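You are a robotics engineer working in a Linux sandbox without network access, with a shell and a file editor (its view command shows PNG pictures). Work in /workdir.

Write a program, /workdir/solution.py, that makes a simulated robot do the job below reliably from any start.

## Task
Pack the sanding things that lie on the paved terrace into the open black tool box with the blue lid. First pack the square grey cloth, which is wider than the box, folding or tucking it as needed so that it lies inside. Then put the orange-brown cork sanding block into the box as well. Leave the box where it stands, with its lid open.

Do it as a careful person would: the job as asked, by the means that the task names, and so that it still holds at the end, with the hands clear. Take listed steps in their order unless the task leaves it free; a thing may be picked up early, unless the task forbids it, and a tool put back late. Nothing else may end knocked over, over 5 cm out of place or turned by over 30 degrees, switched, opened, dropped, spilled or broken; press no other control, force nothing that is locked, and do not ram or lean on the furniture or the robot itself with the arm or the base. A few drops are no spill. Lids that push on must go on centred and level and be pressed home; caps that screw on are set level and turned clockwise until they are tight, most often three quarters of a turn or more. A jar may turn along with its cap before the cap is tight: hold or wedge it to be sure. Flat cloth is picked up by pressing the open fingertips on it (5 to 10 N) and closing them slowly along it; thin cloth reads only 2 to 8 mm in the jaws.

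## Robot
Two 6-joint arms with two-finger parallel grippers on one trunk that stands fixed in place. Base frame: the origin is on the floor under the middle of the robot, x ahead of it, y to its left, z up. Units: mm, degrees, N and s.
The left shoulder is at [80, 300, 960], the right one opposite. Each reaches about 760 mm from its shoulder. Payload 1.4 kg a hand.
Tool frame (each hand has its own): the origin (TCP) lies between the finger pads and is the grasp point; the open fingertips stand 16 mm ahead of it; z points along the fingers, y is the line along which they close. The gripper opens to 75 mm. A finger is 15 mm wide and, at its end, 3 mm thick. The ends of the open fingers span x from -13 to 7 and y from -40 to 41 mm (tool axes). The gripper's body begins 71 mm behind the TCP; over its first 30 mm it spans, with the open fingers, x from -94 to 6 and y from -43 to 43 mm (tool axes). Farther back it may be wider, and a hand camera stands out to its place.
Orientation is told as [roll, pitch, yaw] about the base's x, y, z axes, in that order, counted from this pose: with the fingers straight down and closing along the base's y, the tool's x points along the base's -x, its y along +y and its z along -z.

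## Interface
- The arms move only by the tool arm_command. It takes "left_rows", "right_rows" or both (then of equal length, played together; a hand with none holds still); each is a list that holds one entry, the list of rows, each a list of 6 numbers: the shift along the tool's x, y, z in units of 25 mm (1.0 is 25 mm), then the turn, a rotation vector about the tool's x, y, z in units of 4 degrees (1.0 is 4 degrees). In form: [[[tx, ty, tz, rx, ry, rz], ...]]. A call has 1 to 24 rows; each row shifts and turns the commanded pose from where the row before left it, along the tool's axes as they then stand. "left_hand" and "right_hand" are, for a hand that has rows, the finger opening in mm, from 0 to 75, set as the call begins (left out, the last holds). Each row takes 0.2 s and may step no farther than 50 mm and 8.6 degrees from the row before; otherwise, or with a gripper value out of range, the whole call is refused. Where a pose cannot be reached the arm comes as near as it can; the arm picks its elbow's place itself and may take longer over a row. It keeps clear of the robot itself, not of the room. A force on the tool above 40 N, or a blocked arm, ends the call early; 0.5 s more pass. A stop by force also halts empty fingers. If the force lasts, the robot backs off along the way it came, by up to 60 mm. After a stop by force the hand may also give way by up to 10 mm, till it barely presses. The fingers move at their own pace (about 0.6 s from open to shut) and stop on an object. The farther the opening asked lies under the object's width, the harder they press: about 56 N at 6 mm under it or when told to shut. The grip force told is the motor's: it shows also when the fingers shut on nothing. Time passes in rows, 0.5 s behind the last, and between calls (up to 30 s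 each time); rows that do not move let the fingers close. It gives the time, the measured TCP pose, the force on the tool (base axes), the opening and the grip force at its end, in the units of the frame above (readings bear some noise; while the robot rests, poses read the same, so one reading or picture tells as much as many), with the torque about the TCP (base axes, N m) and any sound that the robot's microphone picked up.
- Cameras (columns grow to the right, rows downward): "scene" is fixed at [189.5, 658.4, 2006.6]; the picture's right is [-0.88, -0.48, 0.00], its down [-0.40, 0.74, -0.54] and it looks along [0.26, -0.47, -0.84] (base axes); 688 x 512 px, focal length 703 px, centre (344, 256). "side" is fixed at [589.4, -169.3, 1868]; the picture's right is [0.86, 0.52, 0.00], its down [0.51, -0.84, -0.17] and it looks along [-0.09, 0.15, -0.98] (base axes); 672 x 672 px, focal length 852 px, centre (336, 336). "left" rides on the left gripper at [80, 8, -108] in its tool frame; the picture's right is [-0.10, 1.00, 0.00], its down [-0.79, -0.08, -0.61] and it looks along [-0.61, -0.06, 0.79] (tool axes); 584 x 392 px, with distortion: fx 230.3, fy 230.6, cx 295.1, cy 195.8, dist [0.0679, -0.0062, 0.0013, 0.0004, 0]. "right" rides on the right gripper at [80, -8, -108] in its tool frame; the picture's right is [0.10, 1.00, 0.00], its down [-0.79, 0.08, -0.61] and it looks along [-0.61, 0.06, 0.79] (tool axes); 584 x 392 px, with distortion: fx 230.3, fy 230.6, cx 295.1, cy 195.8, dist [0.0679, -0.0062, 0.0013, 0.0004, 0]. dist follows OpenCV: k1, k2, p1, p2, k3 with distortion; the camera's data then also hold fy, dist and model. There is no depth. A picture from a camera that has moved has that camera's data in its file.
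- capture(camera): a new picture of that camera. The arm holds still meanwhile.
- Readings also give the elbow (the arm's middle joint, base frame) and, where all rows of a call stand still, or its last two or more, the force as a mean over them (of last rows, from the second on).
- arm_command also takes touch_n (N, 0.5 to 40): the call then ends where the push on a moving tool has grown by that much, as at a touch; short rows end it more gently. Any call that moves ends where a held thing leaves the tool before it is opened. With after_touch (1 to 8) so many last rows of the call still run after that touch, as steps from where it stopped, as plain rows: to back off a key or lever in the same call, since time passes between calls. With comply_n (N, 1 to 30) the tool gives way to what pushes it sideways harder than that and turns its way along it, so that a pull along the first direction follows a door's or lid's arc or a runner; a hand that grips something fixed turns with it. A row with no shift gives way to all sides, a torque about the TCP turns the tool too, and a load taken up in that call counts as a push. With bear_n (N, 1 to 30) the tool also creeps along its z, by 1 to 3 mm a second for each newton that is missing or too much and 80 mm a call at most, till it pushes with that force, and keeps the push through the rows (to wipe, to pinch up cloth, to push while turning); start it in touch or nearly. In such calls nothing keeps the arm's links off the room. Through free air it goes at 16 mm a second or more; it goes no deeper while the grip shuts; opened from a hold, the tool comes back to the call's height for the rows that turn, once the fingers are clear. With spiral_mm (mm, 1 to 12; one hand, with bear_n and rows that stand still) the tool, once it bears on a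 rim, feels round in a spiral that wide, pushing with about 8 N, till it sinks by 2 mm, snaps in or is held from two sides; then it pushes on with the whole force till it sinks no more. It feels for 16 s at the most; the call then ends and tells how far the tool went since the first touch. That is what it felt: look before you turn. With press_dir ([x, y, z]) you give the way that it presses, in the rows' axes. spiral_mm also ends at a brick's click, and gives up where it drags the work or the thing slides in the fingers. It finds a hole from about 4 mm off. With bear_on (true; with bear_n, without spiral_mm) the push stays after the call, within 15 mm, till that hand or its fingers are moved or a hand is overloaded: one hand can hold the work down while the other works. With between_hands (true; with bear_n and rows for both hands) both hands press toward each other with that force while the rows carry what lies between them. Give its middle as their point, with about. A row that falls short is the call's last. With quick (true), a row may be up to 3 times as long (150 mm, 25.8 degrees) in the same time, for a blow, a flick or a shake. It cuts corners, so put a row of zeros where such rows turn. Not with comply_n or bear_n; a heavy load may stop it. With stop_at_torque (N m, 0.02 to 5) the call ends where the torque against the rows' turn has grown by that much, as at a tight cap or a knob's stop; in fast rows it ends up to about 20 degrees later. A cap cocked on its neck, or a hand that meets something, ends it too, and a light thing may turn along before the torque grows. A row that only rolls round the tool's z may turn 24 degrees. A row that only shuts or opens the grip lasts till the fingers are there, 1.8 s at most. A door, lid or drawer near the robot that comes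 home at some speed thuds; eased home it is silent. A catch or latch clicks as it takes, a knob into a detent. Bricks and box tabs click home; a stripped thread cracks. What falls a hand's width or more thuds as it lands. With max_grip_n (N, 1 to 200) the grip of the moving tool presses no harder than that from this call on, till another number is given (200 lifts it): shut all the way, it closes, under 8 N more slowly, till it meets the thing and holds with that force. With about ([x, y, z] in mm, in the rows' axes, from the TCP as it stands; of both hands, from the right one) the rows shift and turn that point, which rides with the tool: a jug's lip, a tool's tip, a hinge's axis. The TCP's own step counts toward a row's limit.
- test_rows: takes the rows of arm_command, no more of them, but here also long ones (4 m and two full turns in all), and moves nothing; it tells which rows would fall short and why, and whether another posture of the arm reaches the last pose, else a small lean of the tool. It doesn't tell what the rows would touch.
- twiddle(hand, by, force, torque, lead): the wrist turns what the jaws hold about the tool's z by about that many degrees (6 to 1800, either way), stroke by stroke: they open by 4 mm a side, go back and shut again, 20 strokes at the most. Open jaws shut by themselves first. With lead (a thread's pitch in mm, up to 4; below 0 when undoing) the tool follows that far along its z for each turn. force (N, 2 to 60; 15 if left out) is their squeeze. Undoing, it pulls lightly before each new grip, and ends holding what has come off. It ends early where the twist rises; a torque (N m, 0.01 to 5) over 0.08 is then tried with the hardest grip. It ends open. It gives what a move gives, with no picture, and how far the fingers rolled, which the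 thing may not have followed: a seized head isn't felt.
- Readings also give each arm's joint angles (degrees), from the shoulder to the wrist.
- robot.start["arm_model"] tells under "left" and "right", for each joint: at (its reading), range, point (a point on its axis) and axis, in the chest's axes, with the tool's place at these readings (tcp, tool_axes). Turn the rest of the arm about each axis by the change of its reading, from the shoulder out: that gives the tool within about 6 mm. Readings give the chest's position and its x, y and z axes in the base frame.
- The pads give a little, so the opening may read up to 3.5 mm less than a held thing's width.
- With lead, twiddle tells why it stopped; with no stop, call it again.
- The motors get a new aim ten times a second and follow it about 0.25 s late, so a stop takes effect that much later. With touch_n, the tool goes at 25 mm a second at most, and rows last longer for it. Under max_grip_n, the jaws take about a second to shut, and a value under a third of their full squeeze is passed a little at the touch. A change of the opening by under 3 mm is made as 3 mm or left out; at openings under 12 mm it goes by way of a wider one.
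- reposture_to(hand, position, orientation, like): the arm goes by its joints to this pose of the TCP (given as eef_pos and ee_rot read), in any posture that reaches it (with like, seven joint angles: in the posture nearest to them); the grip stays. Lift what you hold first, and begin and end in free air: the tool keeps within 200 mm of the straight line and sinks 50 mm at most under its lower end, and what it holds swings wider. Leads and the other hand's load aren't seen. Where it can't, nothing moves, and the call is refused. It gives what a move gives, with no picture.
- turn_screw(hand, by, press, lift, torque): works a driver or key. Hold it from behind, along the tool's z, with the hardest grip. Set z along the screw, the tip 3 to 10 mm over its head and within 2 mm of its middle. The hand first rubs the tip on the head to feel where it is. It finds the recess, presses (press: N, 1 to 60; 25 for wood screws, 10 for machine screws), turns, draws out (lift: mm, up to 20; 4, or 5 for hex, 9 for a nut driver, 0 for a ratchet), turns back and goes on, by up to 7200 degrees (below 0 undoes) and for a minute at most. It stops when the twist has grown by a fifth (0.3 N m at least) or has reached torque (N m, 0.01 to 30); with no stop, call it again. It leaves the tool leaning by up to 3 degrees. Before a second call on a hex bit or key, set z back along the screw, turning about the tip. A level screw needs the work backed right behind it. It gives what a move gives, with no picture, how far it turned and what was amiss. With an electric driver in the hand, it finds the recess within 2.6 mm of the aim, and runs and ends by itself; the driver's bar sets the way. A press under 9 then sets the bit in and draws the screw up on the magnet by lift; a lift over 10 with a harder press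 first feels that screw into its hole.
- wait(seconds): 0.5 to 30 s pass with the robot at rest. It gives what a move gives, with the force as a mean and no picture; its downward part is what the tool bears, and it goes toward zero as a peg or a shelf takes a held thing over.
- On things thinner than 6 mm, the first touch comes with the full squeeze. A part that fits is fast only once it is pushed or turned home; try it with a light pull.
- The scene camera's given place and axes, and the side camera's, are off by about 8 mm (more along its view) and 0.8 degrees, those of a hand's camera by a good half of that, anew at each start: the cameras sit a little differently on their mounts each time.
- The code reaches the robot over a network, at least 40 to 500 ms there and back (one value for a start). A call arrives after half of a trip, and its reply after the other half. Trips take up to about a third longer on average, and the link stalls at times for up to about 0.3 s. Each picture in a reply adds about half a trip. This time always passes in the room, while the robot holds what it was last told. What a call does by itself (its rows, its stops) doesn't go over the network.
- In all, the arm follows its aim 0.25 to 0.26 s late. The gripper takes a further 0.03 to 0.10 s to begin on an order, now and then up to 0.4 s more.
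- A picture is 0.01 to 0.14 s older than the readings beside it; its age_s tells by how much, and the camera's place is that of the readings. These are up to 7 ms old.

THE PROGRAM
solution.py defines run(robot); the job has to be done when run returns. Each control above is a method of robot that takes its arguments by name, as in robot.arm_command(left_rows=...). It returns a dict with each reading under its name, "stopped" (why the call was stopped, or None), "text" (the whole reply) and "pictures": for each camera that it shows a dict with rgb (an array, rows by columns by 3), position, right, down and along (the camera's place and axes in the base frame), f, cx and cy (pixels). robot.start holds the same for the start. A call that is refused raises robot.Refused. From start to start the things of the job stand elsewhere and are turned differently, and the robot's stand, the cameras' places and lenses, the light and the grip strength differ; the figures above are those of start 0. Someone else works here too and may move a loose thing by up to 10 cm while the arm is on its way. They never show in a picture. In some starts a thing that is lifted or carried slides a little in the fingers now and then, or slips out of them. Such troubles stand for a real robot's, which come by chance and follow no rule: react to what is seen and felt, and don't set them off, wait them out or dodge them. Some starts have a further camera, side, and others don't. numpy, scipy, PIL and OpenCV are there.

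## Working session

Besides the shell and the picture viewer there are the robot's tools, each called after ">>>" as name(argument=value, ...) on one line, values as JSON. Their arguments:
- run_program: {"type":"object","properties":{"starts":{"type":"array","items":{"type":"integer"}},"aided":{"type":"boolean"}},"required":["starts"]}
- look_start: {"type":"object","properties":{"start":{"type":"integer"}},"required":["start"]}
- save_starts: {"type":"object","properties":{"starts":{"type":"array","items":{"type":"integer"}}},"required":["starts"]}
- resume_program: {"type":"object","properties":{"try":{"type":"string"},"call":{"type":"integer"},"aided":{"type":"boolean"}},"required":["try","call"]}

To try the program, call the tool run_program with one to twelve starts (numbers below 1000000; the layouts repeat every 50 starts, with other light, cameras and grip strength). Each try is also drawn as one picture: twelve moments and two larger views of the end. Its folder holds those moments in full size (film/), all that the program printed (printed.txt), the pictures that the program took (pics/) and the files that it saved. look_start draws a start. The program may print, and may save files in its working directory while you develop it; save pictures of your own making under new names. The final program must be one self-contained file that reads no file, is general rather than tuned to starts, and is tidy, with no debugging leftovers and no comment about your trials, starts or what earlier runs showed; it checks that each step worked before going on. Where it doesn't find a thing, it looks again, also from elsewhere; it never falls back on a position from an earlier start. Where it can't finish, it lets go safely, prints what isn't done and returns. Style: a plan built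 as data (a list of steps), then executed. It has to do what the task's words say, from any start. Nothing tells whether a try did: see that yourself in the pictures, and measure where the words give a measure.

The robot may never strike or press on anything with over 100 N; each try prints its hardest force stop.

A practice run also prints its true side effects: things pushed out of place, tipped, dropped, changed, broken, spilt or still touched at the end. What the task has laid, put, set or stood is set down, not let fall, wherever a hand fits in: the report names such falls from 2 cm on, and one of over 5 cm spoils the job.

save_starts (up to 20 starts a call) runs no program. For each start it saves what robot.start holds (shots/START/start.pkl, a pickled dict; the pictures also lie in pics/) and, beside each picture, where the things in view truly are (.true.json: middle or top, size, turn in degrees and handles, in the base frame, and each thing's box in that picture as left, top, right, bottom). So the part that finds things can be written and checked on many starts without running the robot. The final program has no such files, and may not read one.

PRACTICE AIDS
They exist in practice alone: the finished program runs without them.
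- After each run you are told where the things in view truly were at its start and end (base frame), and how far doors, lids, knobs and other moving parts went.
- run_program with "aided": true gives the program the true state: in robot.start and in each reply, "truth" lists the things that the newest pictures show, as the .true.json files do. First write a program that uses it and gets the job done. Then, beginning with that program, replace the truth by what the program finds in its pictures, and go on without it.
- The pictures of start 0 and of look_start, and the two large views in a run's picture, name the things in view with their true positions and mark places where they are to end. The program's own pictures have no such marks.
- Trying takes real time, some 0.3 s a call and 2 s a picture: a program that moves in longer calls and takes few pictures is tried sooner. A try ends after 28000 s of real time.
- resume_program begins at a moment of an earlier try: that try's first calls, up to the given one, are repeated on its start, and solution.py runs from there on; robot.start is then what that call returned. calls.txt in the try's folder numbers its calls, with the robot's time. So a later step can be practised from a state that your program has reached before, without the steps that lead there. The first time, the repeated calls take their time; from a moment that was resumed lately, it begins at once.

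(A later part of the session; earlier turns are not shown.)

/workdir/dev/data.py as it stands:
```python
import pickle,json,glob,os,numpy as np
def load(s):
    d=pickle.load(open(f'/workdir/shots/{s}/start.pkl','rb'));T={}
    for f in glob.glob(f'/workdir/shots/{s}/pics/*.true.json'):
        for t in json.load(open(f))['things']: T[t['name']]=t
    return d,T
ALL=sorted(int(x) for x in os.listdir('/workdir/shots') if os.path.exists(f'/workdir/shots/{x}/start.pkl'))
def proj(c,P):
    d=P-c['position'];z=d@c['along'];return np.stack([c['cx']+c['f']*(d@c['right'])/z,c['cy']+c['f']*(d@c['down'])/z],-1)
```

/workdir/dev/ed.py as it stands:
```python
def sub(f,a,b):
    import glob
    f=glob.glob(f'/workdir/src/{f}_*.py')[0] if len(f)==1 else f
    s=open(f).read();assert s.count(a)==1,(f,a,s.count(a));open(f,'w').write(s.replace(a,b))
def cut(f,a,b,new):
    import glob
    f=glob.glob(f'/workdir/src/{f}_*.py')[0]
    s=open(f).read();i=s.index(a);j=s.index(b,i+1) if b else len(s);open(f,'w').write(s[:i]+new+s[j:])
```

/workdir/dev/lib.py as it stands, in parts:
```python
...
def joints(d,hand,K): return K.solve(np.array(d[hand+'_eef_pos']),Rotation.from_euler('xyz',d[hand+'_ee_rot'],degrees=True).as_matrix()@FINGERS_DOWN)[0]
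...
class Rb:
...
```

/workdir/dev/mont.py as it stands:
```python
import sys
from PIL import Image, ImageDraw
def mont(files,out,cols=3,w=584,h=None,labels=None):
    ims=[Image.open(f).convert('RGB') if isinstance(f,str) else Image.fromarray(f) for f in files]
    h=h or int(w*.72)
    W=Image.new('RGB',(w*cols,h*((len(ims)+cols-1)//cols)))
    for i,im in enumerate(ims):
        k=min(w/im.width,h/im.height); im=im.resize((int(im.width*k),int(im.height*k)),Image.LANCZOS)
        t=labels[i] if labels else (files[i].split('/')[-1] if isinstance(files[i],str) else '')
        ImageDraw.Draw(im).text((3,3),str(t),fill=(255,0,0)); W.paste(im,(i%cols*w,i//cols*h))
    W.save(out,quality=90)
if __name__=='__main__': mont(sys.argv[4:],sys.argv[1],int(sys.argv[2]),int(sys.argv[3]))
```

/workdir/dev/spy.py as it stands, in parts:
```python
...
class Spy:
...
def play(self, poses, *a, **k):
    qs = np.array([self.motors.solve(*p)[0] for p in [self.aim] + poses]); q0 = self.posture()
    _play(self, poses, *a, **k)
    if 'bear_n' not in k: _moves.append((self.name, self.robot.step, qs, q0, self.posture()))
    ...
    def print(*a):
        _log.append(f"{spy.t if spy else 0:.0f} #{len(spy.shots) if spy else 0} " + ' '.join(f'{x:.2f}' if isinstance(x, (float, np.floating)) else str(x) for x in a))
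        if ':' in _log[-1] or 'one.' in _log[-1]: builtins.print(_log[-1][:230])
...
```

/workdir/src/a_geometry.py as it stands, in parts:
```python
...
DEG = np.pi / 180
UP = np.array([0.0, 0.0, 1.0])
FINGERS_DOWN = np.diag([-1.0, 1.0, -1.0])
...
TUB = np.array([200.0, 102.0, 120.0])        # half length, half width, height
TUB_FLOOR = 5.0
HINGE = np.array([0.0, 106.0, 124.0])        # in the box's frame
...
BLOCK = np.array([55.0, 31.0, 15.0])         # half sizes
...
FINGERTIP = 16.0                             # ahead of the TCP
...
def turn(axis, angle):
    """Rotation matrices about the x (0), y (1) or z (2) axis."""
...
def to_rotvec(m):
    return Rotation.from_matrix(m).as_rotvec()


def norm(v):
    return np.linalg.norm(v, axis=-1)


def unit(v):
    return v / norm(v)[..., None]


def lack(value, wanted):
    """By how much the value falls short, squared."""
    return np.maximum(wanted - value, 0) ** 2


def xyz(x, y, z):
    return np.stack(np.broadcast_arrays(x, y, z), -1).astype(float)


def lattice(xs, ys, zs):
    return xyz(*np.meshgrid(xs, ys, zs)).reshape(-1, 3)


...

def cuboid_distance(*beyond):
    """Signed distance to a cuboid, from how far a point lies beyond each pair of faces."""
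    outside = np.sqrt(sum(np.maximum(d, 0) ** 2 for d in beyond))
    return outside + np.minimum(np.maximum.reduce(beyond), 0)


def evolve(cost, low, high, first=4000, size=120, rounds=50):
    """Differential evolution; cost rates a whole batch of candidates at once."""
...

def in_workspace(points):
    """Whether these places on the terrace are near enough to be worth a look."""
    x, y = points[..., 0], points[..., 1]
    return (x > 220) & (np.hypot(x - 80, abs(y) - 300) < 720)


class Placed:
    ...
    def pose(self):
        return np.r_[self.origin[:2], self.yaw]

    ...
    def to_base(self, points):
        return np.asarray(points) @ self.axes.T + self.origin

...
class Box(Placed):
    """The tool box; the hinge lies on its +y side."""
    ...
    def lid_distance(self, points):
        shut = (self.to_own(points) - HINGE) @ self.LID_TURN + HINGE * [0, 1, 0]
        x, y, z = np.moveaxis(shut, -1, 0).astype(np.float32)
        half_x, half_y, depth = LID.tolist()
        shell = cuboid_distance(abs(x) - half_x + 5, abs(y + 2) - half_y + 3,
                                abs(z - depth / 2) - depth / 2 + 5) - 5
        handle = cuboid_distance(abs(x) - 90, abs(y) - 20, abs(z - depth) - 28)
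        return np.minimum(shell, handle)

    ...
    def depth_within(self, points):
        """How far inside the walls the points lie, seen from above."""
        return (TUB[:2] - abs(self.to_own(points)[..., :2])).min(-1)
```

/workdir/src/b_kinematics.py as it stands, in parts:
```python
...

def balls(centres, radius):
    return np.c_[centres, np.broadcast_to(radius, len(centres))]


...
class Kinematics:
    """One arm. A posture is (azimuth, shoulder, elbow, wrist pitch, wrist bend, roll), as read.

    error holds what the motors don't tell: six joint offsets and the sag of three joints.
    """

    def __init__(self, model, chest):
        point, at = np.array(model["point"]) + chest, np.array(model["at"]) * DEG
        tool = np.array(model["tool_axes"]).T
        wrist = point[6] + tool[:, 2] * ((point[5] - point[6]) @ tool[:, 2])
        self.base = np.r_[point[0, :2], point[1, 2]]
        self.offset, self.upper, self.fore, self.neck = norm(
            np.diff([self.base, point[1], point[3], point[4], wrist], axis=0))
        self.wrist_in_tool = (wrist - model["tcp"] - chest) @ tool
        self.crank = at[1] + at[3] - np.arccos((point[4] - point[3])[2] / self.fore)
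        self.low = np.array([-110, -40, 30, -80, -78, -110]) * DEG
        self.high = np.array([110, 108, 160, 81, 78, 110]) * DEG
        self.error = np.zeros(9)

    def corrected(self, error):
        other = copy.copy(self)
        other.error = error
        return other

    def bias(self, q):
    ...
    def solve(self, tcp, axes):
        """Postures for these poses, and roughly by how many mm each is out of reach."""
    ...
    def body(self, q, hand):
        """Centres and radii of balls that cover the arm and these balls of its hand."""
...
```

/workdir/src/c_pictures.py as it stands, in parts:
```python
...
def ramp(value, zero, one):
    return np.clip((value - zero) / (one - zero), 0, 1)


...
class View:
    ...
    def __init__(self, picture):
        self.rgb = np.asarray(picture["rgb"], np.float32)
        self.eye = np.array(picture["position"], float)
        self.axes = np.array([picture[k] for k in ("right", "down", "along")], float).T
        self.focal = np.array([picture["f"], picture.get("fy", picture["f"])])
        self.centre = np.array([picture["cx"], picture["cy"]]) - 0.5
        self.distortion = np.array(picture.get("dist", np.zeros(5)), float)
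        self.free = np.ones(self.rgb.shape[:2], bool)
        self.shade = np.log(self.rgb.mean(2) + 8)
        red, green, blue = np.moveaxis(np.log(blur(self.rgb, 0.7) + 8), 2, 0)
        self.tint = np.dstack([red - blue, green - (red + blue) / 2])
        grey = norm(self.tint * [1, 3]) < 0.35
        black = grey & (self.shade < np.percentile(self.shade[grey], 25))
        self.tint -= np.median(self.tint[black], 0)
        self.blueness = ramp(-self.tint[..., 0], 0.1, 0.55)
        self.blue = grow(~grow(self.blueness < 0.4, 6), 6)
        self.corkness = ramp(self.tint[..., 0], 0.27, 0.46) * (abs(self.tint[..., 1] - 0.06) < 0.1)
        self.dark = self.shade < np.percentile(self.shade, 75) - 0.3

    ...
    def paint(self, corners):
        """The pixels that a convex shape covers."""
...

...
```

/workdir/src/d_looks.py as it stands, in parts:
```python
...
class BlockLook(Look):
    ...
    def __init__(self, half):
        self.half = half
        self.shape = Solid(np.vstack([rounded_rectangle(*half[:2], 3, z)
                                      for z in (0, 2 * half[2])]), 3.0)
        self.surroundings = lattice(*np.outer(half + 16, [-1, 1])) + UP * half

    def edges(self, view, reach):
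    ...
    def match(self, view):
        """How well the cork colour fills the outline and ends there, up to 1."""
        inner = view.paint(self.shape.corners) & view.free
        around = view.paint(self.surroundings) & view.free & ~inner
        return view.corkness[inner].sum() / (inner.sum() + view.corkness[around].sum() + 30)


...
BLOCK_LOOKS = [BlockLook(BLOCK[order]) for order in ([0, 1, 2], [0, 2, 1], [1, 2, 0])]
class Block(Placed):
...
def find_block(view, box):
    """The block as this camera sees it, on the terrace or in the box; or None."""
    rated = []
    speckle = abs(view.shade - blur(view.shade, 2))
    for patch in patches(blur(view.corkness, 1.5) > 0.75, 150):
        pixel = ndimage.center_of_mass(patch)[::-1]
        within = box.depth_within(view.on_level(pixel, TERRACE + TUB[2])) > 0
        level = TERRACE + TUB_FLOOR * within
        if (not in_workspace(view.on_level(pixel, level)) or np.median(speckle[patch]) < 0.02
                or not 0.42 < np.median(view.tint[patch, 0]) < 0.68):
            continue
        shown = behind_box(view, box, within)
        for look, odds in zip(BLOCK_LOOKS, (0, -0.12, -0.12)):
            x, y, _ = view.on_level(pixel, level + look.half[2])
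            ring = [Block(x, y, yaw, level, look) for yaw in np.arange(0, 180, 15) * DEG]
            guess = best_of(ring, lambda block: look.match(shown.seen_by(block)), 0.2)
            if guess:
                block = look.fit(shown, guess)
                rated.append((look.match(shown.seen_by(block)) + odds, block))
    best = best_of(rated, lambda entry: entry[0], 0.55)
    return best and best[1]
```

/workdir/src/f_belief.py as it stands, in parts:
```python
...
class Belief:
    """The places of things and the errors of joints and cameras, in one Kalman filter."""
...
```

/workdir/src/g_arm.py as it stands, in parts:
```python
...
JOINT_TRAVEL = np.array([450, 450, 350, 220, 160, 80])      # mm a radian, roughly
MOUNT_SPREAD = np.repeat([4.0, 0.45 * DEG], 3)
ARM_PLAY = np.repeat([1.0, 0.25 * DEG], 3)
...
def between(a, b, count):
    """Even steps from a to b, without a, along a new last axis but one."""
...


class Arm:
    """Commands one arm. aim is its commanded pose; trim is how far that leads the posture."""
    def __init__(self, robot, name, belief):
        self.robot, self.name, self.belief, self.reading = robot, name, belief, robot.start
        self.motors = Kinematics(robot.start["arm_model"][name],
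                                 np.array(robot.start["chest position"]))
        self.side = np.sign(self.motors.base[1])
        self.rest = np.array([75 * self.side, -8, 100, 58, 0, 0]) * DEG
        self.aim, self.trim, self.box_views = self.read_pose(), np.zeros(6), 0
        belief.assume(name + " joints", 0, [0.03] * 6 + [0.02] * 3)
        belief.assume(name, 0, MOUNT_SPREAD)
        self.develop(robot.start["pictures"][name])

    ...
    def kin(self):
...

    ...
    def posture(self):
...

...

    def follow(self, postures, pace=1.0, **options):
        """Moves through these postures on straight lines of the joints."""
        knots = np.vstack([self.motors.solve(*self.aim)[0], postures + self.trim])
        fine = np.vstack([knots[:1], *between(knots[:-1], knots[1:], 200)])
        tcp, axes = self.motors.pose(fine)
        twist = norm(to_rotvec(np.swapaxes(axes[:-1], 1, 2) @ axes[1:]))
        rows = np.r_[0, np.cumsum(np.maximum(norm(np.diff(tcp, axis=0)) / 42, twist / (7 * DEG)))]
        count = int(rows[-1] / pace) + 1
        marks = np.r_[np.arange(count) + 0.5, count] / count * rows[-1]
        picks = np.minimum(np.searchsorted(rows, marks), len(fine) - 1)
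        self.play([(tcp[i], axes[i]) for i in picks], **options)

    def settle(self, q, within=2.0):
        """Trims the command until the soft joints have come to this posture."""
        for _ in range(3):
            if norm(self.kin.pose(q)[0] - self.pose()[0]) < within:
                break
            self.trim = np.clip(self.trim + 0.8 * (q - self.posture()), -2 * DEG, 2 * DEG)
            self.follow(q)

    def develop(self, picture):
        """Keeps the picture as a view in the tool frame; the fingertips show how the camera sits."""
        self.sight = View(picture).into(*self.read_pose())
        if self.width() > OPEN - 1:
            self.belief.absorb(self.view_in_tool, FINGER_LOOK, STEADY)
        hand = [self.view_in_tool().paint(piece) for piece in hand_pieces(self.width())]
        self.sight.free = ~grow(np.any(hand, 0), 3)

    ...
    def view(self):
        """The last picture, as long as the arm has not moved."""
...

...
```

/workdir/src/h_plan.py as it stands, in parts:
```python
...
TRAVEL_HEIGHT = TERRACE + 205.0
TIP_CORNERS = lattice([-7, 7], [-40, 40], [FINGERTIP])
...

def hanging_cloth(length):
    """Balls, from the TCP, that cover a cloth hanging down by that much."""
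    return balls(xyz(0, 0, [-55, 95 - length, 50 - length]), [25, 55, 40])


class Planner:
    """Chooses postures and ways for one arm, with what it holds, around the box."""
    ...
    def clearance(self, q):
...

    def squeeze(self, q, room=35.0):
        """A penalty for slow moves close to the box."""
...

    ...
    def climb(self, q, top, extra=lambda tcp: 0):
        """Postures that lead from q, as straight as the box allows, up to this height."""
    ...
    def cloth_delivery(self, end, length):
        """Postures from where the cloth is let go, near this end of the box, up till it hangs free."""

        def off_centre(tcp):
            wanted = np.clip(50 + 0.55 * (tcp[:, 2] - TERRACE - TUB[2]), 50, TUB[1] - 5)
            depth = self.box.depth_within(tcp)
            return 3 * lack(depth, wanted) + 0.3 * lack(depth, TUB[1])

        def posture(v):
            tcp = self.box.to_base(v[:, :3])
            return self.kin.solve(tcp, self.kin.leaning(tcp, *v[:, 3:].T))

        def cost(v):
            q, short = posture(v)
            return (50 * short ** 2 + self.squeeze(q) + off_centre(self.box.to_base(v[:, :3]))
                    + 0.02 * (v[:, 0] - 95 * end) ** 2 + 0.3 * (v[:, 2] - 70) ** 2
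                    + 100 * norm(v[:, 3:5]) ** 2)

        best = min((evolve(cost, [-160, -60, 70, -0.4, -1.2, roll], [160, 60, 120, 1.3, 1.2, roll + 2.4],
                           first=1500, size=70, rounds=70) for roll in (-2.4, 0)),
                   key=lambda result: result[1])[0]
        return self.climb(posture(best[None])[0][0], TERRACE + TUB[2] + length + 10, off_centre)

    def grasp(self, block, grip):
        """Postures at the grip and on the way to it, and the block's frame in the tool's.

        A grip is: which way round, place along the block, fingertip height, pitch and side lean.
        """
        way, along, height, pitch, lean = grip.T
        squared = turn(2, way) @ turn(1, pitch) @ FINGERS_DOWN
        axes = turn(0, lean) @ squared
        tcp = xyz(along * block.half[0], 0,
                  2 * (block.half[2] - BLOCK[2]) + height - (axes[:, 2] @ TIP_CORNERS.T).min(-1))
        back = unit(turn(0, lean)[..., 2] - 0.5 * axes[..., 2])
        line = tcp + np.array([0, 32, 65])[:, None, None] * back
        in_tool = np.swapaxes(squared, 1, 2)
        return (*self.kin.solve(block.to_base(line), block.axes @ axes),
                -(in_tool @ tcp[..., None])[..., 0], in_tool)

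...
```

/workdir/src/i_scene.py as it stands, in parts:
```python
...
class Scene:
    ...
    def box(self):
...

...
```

```bash
cd /workdir/dev; python - <<'E'
from ed import *
sub('b','''    error holds what the motors don't tell: six joint offsets and the sag of three joints.
''','''    error holds what the motors don't tell: six joint offsets, three joints' sag and a shift.
''')
sub('b','''        self.error = np.zeros(9)

    def corrected(self, error):
        other = copy.copy(self)
        other.error = error
        return other
''','''        self.error = np.zeros(12)
        self.home_slopes = (self.pose(HOME + 1e-4 * np.eye(6))[0] - self.pose(HOME)[0]) / 1e-4

    def corrected(self, error):
        """The arm with these errors. At home, joint offsets turn the hand but hardly shift it."""
        other = copy.copy(self)
        other.error, other.base = error, self.base + error[9:] - 0.9 * error[:6] @ self.home_slopes
        return other
''')
sub('b','''def balls(centres''','''HOME = np.array([0, 27, 93, 60, 0, 0]) * DEG


def balls(centres''')
sub('b',"[-110, -40, 30, -80, -78, -110]","[-110, -40, 25, -80, -78, -113]")
sub('b',"[110, 108, 160, 81, 78, 110]","[110, 108, 160, 81, 78, 113]")
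sub('c',"        self.corkness = ramp(self.tint[..., 0], 0.27, 0.46) * (abs(self.tint[..., 1] - 0.06) < 0.1)\n",
'''        self.orange = self.tint[..., 0] / np.interp(np.exp(green), [160, 210, 260], [1, 0.82, 0.52])
        self.corkness = ramp(self.orange, 0.33, 0.5) * (abs(self.tint[..., 1] - 0.08) < 0.1)
''')
sub('d',"0.42 < np.median(view.tint[patch, 0]) < 0.68","0.45 < np.median(view.orange[patch]) < 0.72")
sub('g','''MOUNT_SPREAD =''','''FRICTION_LAG = np.array([0.22, 0.58, 0.45, 0.35, 0.4, 0.33]) * DEG
ARM_ERROR = np.r_[np.array([0, -0.95, 0.9, 0.4, 0, 0, 1, -0.3, 0.7]) * DEG, -2, 0, 0]
ARM_SPREAD = np.r_[np.array([0.6, 0.5, 0.5, 2.5, 2, 2.2, 0.3, 0.3, 0.3]) * DEG, 2.5, 2.5, 2.5]
MOUNT_SPREAD =''')
sub('g','0, [0.03] * 6 + [0.02] * 3)','ARM_ERROR, ARM_SPREAD)')
cut('g','    def follow','    def develop','''    def follow(self, postures, pace=1.0, **options):
        """Moves through these postures on straight lines of the joints, leading their friction."""
        knots = np.vstack([self.posture(), postures])
        fine = np.vstack([knots[:1], *between(knots[:-1], knots[1:], 200)])
        tcp, axes = self.motors.pose(fine)
        twist = norm(to_rotvec(np.swapaxes(axes[:-1], 1, 2) @ axes[1:]))
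        rows = np.r_[0, np.cumsum(np.maximum(norm(np.diff(tcp, axis=0)) / 36, twist / (6 * DEG)))]
        count = int(rows[-1] / pace) + 1
        marks = np.r_[0, np.arange(count) + 0.5, count] / count * rows[-1]
        path = fine[np.minimum(np.searchsorted(rows, marks), len(fine) - 1)]
        lead = FRICTION_LAG * np.tanh(np.diff(path, axis=0) / (0.08 * DEG)) + self.trim
        self.play(list(zip(*self.motors.pose(path[1:] + lead))), **options)

    def settle(self, q, within=2.0):
        """Trims the command until the soft joints come to this posture; returns the miss."""
        for _ in range(2):
            if norm(self.kin.pose(q)[0] - self.pose()[0]) > within:
                print('      settle', self.kin.pose(q)[0] - self.pose()[0], (q - self.posture()) / DEG)  #DBG
                self.trim = np.clip(self.trim + 0.6 * (q - self.posture()), -0.7 * DEG, 0.7 * DEG)
                self.follow(q)
        return norm(self.kin.pose(q)[0] - self.pose()[0])

''')
cut('h','    def grasp',None,'''    def grasp(self, block, grips):
        """Postures at each grip and on the way to it, their shortfall, and the block in the hand.

        A grip is: which way round, place along the block, fingertip height, pitch and side lean.
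        """
        way, along, height, pitch, lean = grips.T
        squared = turn(2, way) @ turn(1, pitch) @ FINGERS_DOWN
        axes = turn(0, lean) @ squared
        tcp = xyz(along * block.half[0], 0,
                  2 * (block.half[2] - BLOCK[2]) + height - (axes[:, 2] @ TIP_CORNERS.T).min(-1))
        back = unit(turn(0, lean)[..., 2] - 0.5 * axes[..., 2])
        line = tcp - 0.6 * FINGERTIP * axes[..., 2] * [0, 1, 0] + APPROACH[:, None, None] * back
        in_tool = np.swapaxes(squared, 1, 2)
        return (*self.kin.solve(block.to_base(line), block.axes @ axes),
                Held(block.half, -(in_tool @ tcp[..., None])[..., 0], in_tool))

    def rate_grips(self, block, grips):
        line, short, held = self.grasp(block, grips)
        centres, radii = self.kin.body(line[0], self.hand)
        litter = np.minimum(norm((centres - block.origin)[..., :2]) + radii - 85, 60)
        return held, (300 * short[0] ** 2 + 100 * short[1] ** 2 + 3 * self.squeeze(line[:2], 24).max(0)
                      + lack(centres[..., 2] - radii, block.origin[2] + litter).max(-1)
                      + (grips[:, 1:] - [0, 7, 0, 0]) ** 2 @ [1200, 6, 400, 15000])

    def rate_berths(self, held, heap, berths):
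        """A berth is where the block is let go: x, y, gap to the floor, yaw, roll and pitch."""
        x, y, gap, yaw, roll, pitch = berths.T
        lying = turn(2, yaw) @ turn(0, roll) @ turn(1, pitch)
        corners = block_corners(held.half) @ np.swapaxes(lying, 1, 2)
        place = self.box.to_base(xyz(x, y, TUB_FLOOR + gap - corners[..., 2].min(1)))
        axes = lying @ np.swapaxes(held.axes, -1, -2)
        q, short = self.kin.solve(place - (axes @ held.origin[..., None])[..., 0], axes)
        fall = gap + np.ptp(corners[..., 2], axis=1) / 2 - held.half[2]
        return q, (300 * short ** 2 + self.squeeze(q) + fall ** 2 + 100 * lack(14, fall)
                   + 3 * lack(self.box.depth_within(place[:, None] + corners).min(1), 32)
                   + 0.08 * lack(norm((place - heap)[:, :2]), 150))

    def grip_for(self, block, heap):
        """The grip that suits both taking the block up and setting it down beside the heap."""

        def cost(v):
            held, rating = self.rate_grips(block, v[:, :5])
            return rating + self.rate_berths(held, heap, v[:, 5:])[1]

        ranges = [([way, -0.55, 6, -0.85, -0.2, *low], [way, 0.55, 14, 0.6, 0.2, *high])
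                  for way in (0, np.pi) for low, high in BERTH_RANGES]
        return evolve_each(cost, ranges, first=1000, size=70, rounds=110)[None, :5]

    def berth_for(self, held, heap):
        """The posture that sets the held block down."""
        best = evolve_each(lambda v: self.rate_berths(held, heap, v)[1], BERTH_RANGES,
                           first=1000, size=60, rounds=60)
        self.dbg = best / [1, 1, 1, DEG, DEG, DEG]  #DBG
        return self.rate_berths(held, heap, best[None])[0][0]


''')
sub('h','''

def hanging_cloth''','''APPROACH = np.array([0, 32, 65])
BERTH_RANGES = [([-160, -60, 2, yaw - 0.9, -0.6, -0.35], [160, 60, 30, yaw + 0.9, 0.6, 0.35])
                for yaw in np.arange(4) * np.pi / 2]

Held = namedtuple("Held", "half origin axes")        # the block's frame in the tool's


def held_balls(held):
    """Balls in the tool frame that cover the held block."""
    inner = lattice(*(np.linspace(15 - h, h - 15, round(h / 15)) for h in held.half))
    return np.vstack([balls(points @ held.axes.T + held.origin, radius) for points, radius in
                      ((inner + UP * held.half, 17), (block_corners(held.half), 2))])


def hanging_cloth''')
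sub('h','''        best = min((evolve(cost, [-160, -60, 70, -0.4, -1.2, roll], [160, 60, 120, 1.3, 1.2, roll + 2.4],
                           first=1500, size=70, rounds=70) for roll in (-2.4, 0)),
                   key=lambda result: result[1])[0]
''','''        ranges = [([-160, -60, 70, -0.4, -1.2, roll], [160, 60, 120, 1.3, 1.2, roll + 2.4])
                  for roll in (-2.4, 0)]
        best = evolve_each(cost, ranges, first=1500, size=70, rounds=70)
''')
sub('a','''def in_workspace''','''def evolve_each(cost, ranges, **effort):
    """The best of separate searches, for a cost with several valleys."""
    return min((evolve(cost, *bounds, **effort) for bounds in ranges), key=lambda r: r[1])[0]


def in_workspace''')
sub('a','''def cuboid_distance''','''def block_corners(half, margin=0.0):
    return lattice(*np.outer(half + margin, [-1, 1])) + UP * half


def cuboid_distance''')
sub('d','''        self.surroundings = lattice(*np.outer(half + 16, [-1, 1])) + UP * half
''','')
sub('d','view.paint(self.surroundings)','view.paint(block_corners(self.half, 16))')
sub('a','''        shell = cuboid_distance(abs(x) - half_x + 5, abs(y + 2) - half_y + 3,
                                abs(z - depth / 2) - depth / 2 + 5) - 5
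''','''        outline = cuboid_distance(abs(x) - half_x + 16, abs(y + 1) - half_y + 15) - 16
        shell = cuboid_distance(outline + 0.06 * z, abs(z - depth / 2) - depth / 2)
        latches = cuboid_distance(abs(x) - 145, abs(y + half_y) - 8, abs(z) - 25)
''')
sub('a','return np.minimum(shell, handle)','return np.minimum.reduce([shell, latches, handle])')
sub('a','TUB_FLOOR = 5.0','TUB_FLOOR = 4.0')
E
cat > t_plan.py <<'E'
from lib import *
I=lambda v:np.round(v).astype(int)
for s in [int(a) for a in sys.argv[1:]] or ALL:
    d,T=load(s);b=T['tool box'];box=Box(*b['centre'][:2],b['yaw']*DEG);r=Rb();r.start=d;Bf=Belief();R=Arm(r,'right',Bf)
    k=T['sanding block'];blk=Block(*k['centre'][:2],k['yaw']*DEG,800,BLOCK_LOOKS[0]);heap=box.origin+[0,100,0];fine=lambda p:between(p[:-1],p[1:],10);t=time.time()
    P=Planner(R,box);g=P.grip_for(blk,heap);pk,sh,H=P.grasp(blk,g);H=Held(H.half,H.origin[0],H.axes[0]);Q=Planner(R,box,66,held_balls(H));q=Q.berth_for(H,heap);path=Q.climb(q,TRAVEL_HEIGHT)
    print(s,f"grip {I(g[0,1:]/[1/55,1,DEG,DEG])} at {I(Q.dbg)} pick {P.clearance(pk).min():.0f} place {Q.clearance(q):.0f} {I(Q.clearance(fine(path)).min(1))} sh {I(sh[:,0])} q {I(q/DEG)} t {time.time()-t:.1f}",flush=True)
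E
export OMP_NUM_THREADS=1; (python t_plan.py 0 2 5 7 8 9 11 13 > /tmp/a &  python t_plan.py 15 17 24 25 29 30 37 47 > /tmp/b; wait); cat /tmp/a /tmp/b
```

```text
Traceback (most recent call last):
  File "/workdir/dev/t_plan.py", line 4, in <module>
    d,T=load(s);b=T['tool box'];box=Box(*b['centre'][:2],b['yaw']*DEG);r=Rb();r.start=d;Bf=Belief();R=Arm(r,'right',Bf)
                                                                                                      ~~~^^^^^^^^^^^^^^
  File "/workdir/src/g_arm.py", line 27, in __init__
    self.motors = Kinematics(robot.start["arm_model"][name],
                  ~~~~~~~~~~^^^^^^^^^^^^^^^^^^^^^^^^^^^^^^^^
  File "/workdir/src/b_kinematics.py", line 59, in __init__
    self.home_slopes = (self.pose(HOME + 1e-4 * np.eye(6))[0] - self.pose(HOME)[0]) / 1e-4
                        ~~~~~~~~~^^^^^^^^^^^^^^^^^^^^^^^^^
  File "/workdir/src/b_kinematics.py", line 92, in pose
    return self.chain(q)[-2:]
           ~~~~~~~~~~^^^
  File "/workdir/src/b_kinematics.py", line 75, in chain
    azimuth, shoulder, elbow, pitch, bend, roll = np.moveaxis(q + self.bias(q), -1, 0)
                                                                  ~~~~~~~~~^^^
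  File "/workdir/src/b_kinematics.py", line 71, in bias
    return self.error[:6] + (loads * self.error[6:]) @ np.eye(6)[1:4]
                             ~~~~~~^~~~~~~~~~~~~~~~
ValueError: operands could not be broadcast together with shapes (6,3) (6,) 
Traceback (most recent call last):
  File "/workdir/dev/t_plan.py", line 4, in <module>
    d,T=load(s);b=T['tool box'];box=Box(*b['centre'][:2],b['yaw']*DEG);r=Rb();r.start=d;Bf=Belief();R=Arm(r,'right',Bf)
                                                                                                      ~~~^^^^^^^^^^^^^^
  File "/workdir/src/g_arm.py", line 27, in __init__
    self.motors = Kinematics(robot.start["arm_model"][name],
                  ~~~~~~~~~~^^^^^^^^^^^^^^^^^^^^^^^^^^^^^^^^
  File "/workdir/src/b_kinematics.py", line 59, in __init__
    self.home_slopes = (self.pose(HOME + 1e-4 * np.eye(6))[0] - self.pose(HOME)[0]) / 1e-4
                        ~~~~~~~~~^^^^^^^^^^^^^^^^^^^^^^^^^
  File "/workdir/src/b_kinematics.py", line 92, in pose
    return self.chain(q)[-2:]
           ~~~~~~~~~~^^^
  File "/workdir/src/b_kinematics.py", line 75, in chain
    azimuth, shoulder, elbow, pitch, bend, roll = np.moveaxis(q + self.bias(q), -1, 0)
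                                                                  ~~~~~~~~~^^^
  File "/workdir/src/b_kinematics.py", line 71, in bias
    return self.error[:6] + (loads * self.error[6:]) @ np.eye(6)[1:4]
                             ~~~~~~^~~~~~~~~~~~~~~~
ValueError: operands could not be broadcast together with shapes (6,3) (6,) 
```

```bash
cd /workdir; git status --short | head; wc -l src/*; cat mk.sh; cat src/a_geometry.py src/b_kinematics.py
```

```text
  175 src/a_geometry.py
  130 src/b_kinematics.py
  179 src/c_pictures.py
  168 src/d_looks.py
   45 src/e_cloth.py
   40 src/f_belief.py
  133 src/g_arm.py
  225 src/h_plan.py
   83 src/i_scene.py
  199 src/j_steps.py
 1377 total
#!/bin/bash
# mk.sh dev|noside|final
cd /workdir
case $1 in
 final) cat src/*.py | grep -v '#DBG' > solution.py;;
 noside) (cat src/*.py dev/spy.py; echo NOSIDE=True) > solution.py;;
 *) (cat src/*.py dev/spy.py; echo NOSIDE=False) > solution.py;;
esac
[ -n "$2" ] && cat $2 >> solution.py
python -c "import solution"
"""Pack the grey cloth, then the cork sanding block, into the open tool box.

Lengths are in mm and angles in radians, in the base frame unless said otherwise.
"""
import copy
from collections import namedtuple

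import cv2
import numpy as np
from scipy import ndimage
from scipy.optimize import least_squares, minimize
from scipy.spatial import ConvexHull
from scipy.spatial.transform import Rotation

DEG = np.pi / 180
UP = np.array([0.0, 0.0, 1.0])
FINGERS_DOWN = np.diag([-1.0, 1.0, -1.0])

TERRACE = 800.0                              # height of the paving
TUB = np.array([200.0, 102.0, 120.0])        # half length, half width, height
TUB_FLOOR = 4.0
HINGE = np.array([0.0, 106.0, 124.0])        # in the box's frame
LID = np.array([201.5, 105.0, 57.0])         # half length, half width, depth
LID_ANGLE = 105 * DEG
BLOCK = np.array([55.0, 31.0, 15.0])         # half sizes
CLOTH_SIDE = 265.0
OPEN = 75.0
FINGERTIP = 16.0                             # ahead of the TCP


# ---------------------------------------------------------------- geometry

def turn(axis, angle):
    """Rotation matrices about the x (0), y (1) or z (2) axis."""
    angle = np.asarray(angle, float)
    i, j = (axis + 1) % 3, (axis + 2) % 3
    m = np.zeros(angle.shape + (3, 3))
    m[..., axis, axis] = 1
    m[..., i, i] = m[..., j, j] = np.cos(angle)
    m[..., j, i] = np.sin(angle)
    m[..., i, j] = -m[..., j, i]
    return m


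def from_rotvec(v):
    return Rotation.from_rotvec(v).as_matrix()


def to_rotvec(m):
    return Rotation.from_matrix(m).as_rotvec()


def norm(v):
    return np.linalg.norm(v, axis=-1)


def unit(v):
    return v / norm(v)[..., None]


def lack(value, wanted):
    """By how much the value falls short, squared."""
    return np.maximum(wanted - value, 0) ** 2


def xyz(x, y, z):
    return np.stack(np.broadcast_arrays(x, y, z), -1).astype(float)


def lattice(xs, ys, zs):
    return xyz(*np.meshgrid(xs, ys, zs)).reshape(-1, 3)


def rounded_rectangle(half_x, half_y, radius, z):
    """The outline of a level rectangle with round corners, anticlockwise."""
    a = (np.arange(4)[:, None] * 90 + np.linspace(0, 90, 5)).ravel() * DEG
    sx, sy = np.repeat([[1, -1, -1, 1], [1, 1, -1, -1]], 5, axis=1)
    return xyz(sx * (half_x - radius) + radius * np.cos(a),
               sy * (half_y - radius) + radius * np.sin(a), z)


def block_corners(half, margin=0.0):
    return lattice(*np.outer(half + margin, [-1, 1])) + UP * half


def cuboid_distance(*beyond):
    """Signed distance to a cuboid, from how far a point lies beyond each pair of faces."""
    outside = np.sqrt(sum(np.maximum(d, 0) ** 2 for d in beyond))
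    return outside + np.minimum(np.maximum.reduce(beyond), 0)


def evolve(cost, low, high, first=4000, size=120, rounds=50):
    """Differential evolution; cost rates a whole batch of candidates at once."""
    rng = np.random.default_rng(0)
    pool = rng.uniform(low, high, (first, len(low)))
    value = cost(pool)
    keep = np.argsort(value)[:size]
    pool, value = pool[keep], value[keep]
    for _ in range(rounds):
        leader = pool[np.argsort(value)[rng.integers(size // 5, size=size)]]
        a, b = pool[rng.integers(size, size=(2, size))]
        step = rng.uniform(0.3, 0.9, (size, 1)) * (leader - pool + a - b)
        trial = np.clip(pool + step, low, high)
        trial_value = cost(trial)
        better = trial_value < value
        pool[better], value[better] = trial[better], trial_value[better]
    return pool[np.argmin(value)], value.min()


def evolve_each(cost, ranges, **effort):
    """The best of separate searches, for a cost with several valleys."""
    return min((evolve(cost, *bounds, **effort) for bounds in ranges), key=lambda r: r[1])[0]


def in_workspace(points):
    """Whether these places on the terrace are near enough to be worth a look."""
    x, y = points[..., 0], points[..., 1]
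    return (x > 220) & (np.hypot(x - 80, abs(y) - 300) < 720)


class Placed:
    """A thing that stands level; its frame starts under its middle, x along its length."""

    def __init__(self, x, y, yaw, z=TERRACE):
        self.origin, self.yaw, self.axes = np.array([x, y, z], float), yaw, turn(2, yaw)

    def pose(self):
        return np.r_[self.origin[:2], self.yaw]

    def at(self, pose):
        """The same thing at another (x, y, yaw)."""
        other = copy.copy(self)
        Placed.__init__(other, *pose, self.origin[2])
        return other

    def shift_from(self, other):
        """How far the thing has gone from that place, a turn counted at 100 mm from its middle."""
        return norm(self.origin - other.origin) + 100 * norm(self.axes[0] - other.axes[0])

    def to_base(self, points):
        return np.asarray(points) @ self.axes.T + self.origin

    def to_own(self, points):
        return (points - self.origin) @ self.axes


class Box(Placed):
    """The tool box; the hinge lies on its +y side."""

    LID_TURN = turn(0, -LID_ANGLE)

    def lid_distance(self, points):
        shut = (self.to_own(points) - HINGE) @ self.LID_TURN + HINGE * [0, 1, 0]
        x, y, z = np.moveaxis(shut, -1, 0).astype(np.float32)
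        half_x, half_y, depth = LID.tolist()
        outline = cuboid_distance(abs(x) - half_x + 16, abs(y + 1) - half_y + 15) - 16
        shell = cuboid_distance(outline + 0.06 * z, abs(z - depth / 2) - depth / 2)
        latches = cuboid_distance(abs(x) - 145, abs(y + half_y) - 8, abs(z) - 25)
        handle = cuboid_distance(abs(x) - 90, abs(y) - 20, abs(z - depth) - 28)
        return np.minimum.reduce([shell, latches, handle])

    def wall_distance(self, points):
        x, y, z = np.moveaxis(self.to_own(points), -1, 0).astype(np.float32)
        half_x, half_y, height = TUB.tolist()
        from_wall = abs(cuboid_distance(abs(x) - half_x + 12, abs(y) - half_y + 12) - 9) - 3
        return cuboid_distance(from_wall, z - height)

    def distance(self, points):
        return np.minimum(self.lid_distance(points), self.wall_distance(points))

    def depth_within(self, points):
        """How far inside the walls the points lie, seen from above."""
        return (TUB[:2] - abs(self.to_own(points)[..., :2])).min(-1)


# ---------------------------------------------------------------- the arm's shape

HOME = np.array([0, 27, 93, 60, 0, 0]) * DEG


def balls(centres, radius):
    return np.c_[centres, np.broadcast_to(radius, len(centres))]


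def hand_balls(opening, camera_y=0.0):
    """Balls (x, y, z, radius) in the tool frame that cover a hand and its camera."""
    half = opening / 2
    both = np.array([-1, 1])
    stalk = np.linspace(0.1, 0.85, 8)
    return np.vstack([
        balls(lattice([-8, 2], both * (half - 1), [11]), 6),
        balls(lattice([-16, 0], both * (half + 2), [-10]), 10),
        balls(lattice([-34, -3], both * (half + 6), [-33]), 14),
        balls(lattice([-88, -59, -30, -1], both * max(half + 11, 30), [-62]), 15),
        balls(lattice([-81, -44, -7], [-30, 30], [-79]), 16),
        balls(lattice([-80], [0], [-98]), 19),
        balls(lattice([-44], [0], [-110, -140, -170]), 32),
        balls(xyz(104 * stalk - 15, camera_y * stalk, -122), 8),
        balls(lattice([89], [camera_y], [-120]), 19)])


def finger_pieces(opening, side):
    """Corners, in the tool frame, of a finger's tip and of its root."""
    cuts = [lattice([back, 6.4], side * (opening / 2 + np.array([0, thickness])), [z])
            for back, thickness, z in ((-6, 2.6, FINGERTIP), (-29, 8.1, -15), (-70, 26, -55),
                                       (-95, 26, -72))]
    return [np.vstack(cuts[:2]), np.vstack(cuts[1:])]


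def hand_pieces(opening):
    """The convex pieces that a hand's camera sees of its hand."""
    body = lattice([-100, 8], [-45, 45], [-68, -125])
    return finger_pieces(opening, -1) + finger_pieces(opening, 1) + [body]


class Kinematics:
    """One arm. A posture is (azimuth, shoulder, elbow, wrist pitch, wrist bend, roll), as read.

    error holds what the motors don't tell: six joint offsets, three joints' sag and a shift.
    """

    def __init__(self, model, chest):
        point, at = np.array(model["point"]) + chest, np.array(model["at"]) * DEG
        tool = np.array(model["tool_axes"]).T
        wrist = point[6] + tool[:, 2] * ((point[5] - point[6]) @ tool[:, 2])
        self.base = np.r_[point[0, :2], point[1, 2]]
        self.offset, self.upper, self.fore, self.neck = norm(
            np.diff([self.base, point[1], point[3], point[4], wrist], axis=0))
        self.wrist_in_tool = (wrist - model["tcp"] - chest) @ tool
        self.crank = at[1] + at[3] - np.arccos((point[4] - point[3])[2] / self.fore)
        self.low = np.array([-110, -40, 25, -80, -78, -113]) * DEG
        self.high = np.array([110, 108, 160, 81, 78, 113]) * DEG
        self.error = np.zeros(12)
        self.home_slopes = (self.pose(HOME + 1e-4 * np.eye(6))[0] - self.pose(HOME)[0]) / 1e-4

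    def corrected(self, error):
        """The arm with these errors. At home, joint offsets turn the hand but hardly shift it."""
        other = copy.copy(self)
        other.error, other.base = error, self.base + error[9:] - 0.9 * error[:6] @ self.home_slopes
        return other

    def bias(self, q):
        """By how much the joints truly stand beyond their readings."""
        levers = np.sin(np.cumsum(q[..., 1:4], -1)) * [0.5, 0.5, 0.4]
        loads = levers @ [[1.3, 0, 0], [0.9, 2, 0], [0.4, 1, 2.5]]
        return self.error[:6] + (loads * self.error[6:]) @ np.eye(6)[1:4]

    def chain(self, q):
        """Elbow, both ends of the cranked forearm, wrist motor, TCP and tool axes."""
        azimuth, shoulder, elbow, pitch, bend, roll = np.moveaxis(q + self.bias(q), -1, 0)

        def link(from_up):
            return xyz(np.sin(from_up) * np.cos(azimuth), np.sin(from_up) * np.sin(azimuth),
                       np.cos(from_up))

        total = shoulder + elbow + pitch
        a = self.base + self.offset * link(np.pi / 2) + self.upper * link(shoulder)
        b = a + self.fore * np.sin(self.crank) * link(shoulder + elbow - np.pi / 2)
        c = a + self.fore * link(shoulder + elbow - self.crank)
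        wrist = c + self.neck * link(total)
        axes = (turn(2, azimuth) @ turn(1, total - np.pi) @ turn(0, bend) @ turn(2, roll)
                @ FINGERS_DOWN)
        motor = wrist + 64 * link(total - np.pi / 2)
        return a, b, c, motor, wrist - axes @ self.wrist_in_tool, axes

    def pose(self, q):
        return self.chain(q)[-2:]

    def solve(self, tcp, axes):
        """Postures for these poses, and roughly by how many mm each is out of reach."""
        wrist = tcp + axes @ self.wrist_in_tool - self.base
        azimuth = np.arctan2(wrist[..., 1], wrist[..., 0])
        m = turn(2, -azimuth) @ axes @ FINGERS_DOWN
        total = np.pi + np.arctan2(m[..., 0, 2], m[..., 2, 2])
        bend = -np.arcsin(np.clip(m[..., 1, 2], -1, 1))
        roll = np.arctan2(m[..., 1, 0], m[..., 1, 1])
        out = norm(wrist[..., :2]) - self.offset - self.neck * np.sin(total)
        rise = wrist[..., 2] - self.neck * np.cos(total)
        span = np.hypot(out, rise)
        fold = np.arccos(np.clip((span ** 2 - self.upper ** 2 - self.fore ** 2)
                                 / (2 * self.upper * self.fore), -1, 1))
        shoulder = np.arctan2(out, rise) - np.arctan2(self.fore * np.sin(fold),
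                                                      self.upper + self.fore * np.cos(fold))
        elbow = fold + self.crank
        q = np.stack([azimuth, shoulder, elbow, total - shoulder - elbow, bend, roll], -1)
        q = q - self.bias(q - self.bias(q))
        beyond = abs(q - np.clip(q, self.low, self.high)) @ [200, 200, 20, 200, 200, 200]
        return q, beyond + np.maximum(span - self.upper - self.fore, 0)

    def leaning(self, tcp, tilt, bend, roll):
        """Tool axes that lean outward and sideways, as seen from the shoulder."""
        way = tcp - self.base
        return (turn(2, np.arctan2(way[..., 1], way[..., 0])) @ turn(1, -tilt) @ turn(0, bend)
                @ turn(2, roll) @ FINGERS_DOWN)

    def body(self, q, hand):
        """Centres and radii of balls that cover the arm and these balls of its hand."""
        a, b, c, motor, tcp, axes = self.chain(q)
        arm = [a + (self.base - a) * t for t in np.linspace(0, 0.8, 6)]
        arm += [b + (c - b) * t for t in np.linspace(0.1, 1, 9)] + [motor]
        radii = [50] + [40] * 5 + [42, 37, 35, 35, 35, 35, 37, 40, 40] + [45]
        carried = tcp[..., None, :] + hand[:, :3] @ np.swapaxes(axes, -1, -2)
        return np.concatenate([np.stack(arm, -2), carried], -2), np.r_[radii, hand[:, 3]]

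bash: git: command not found
```

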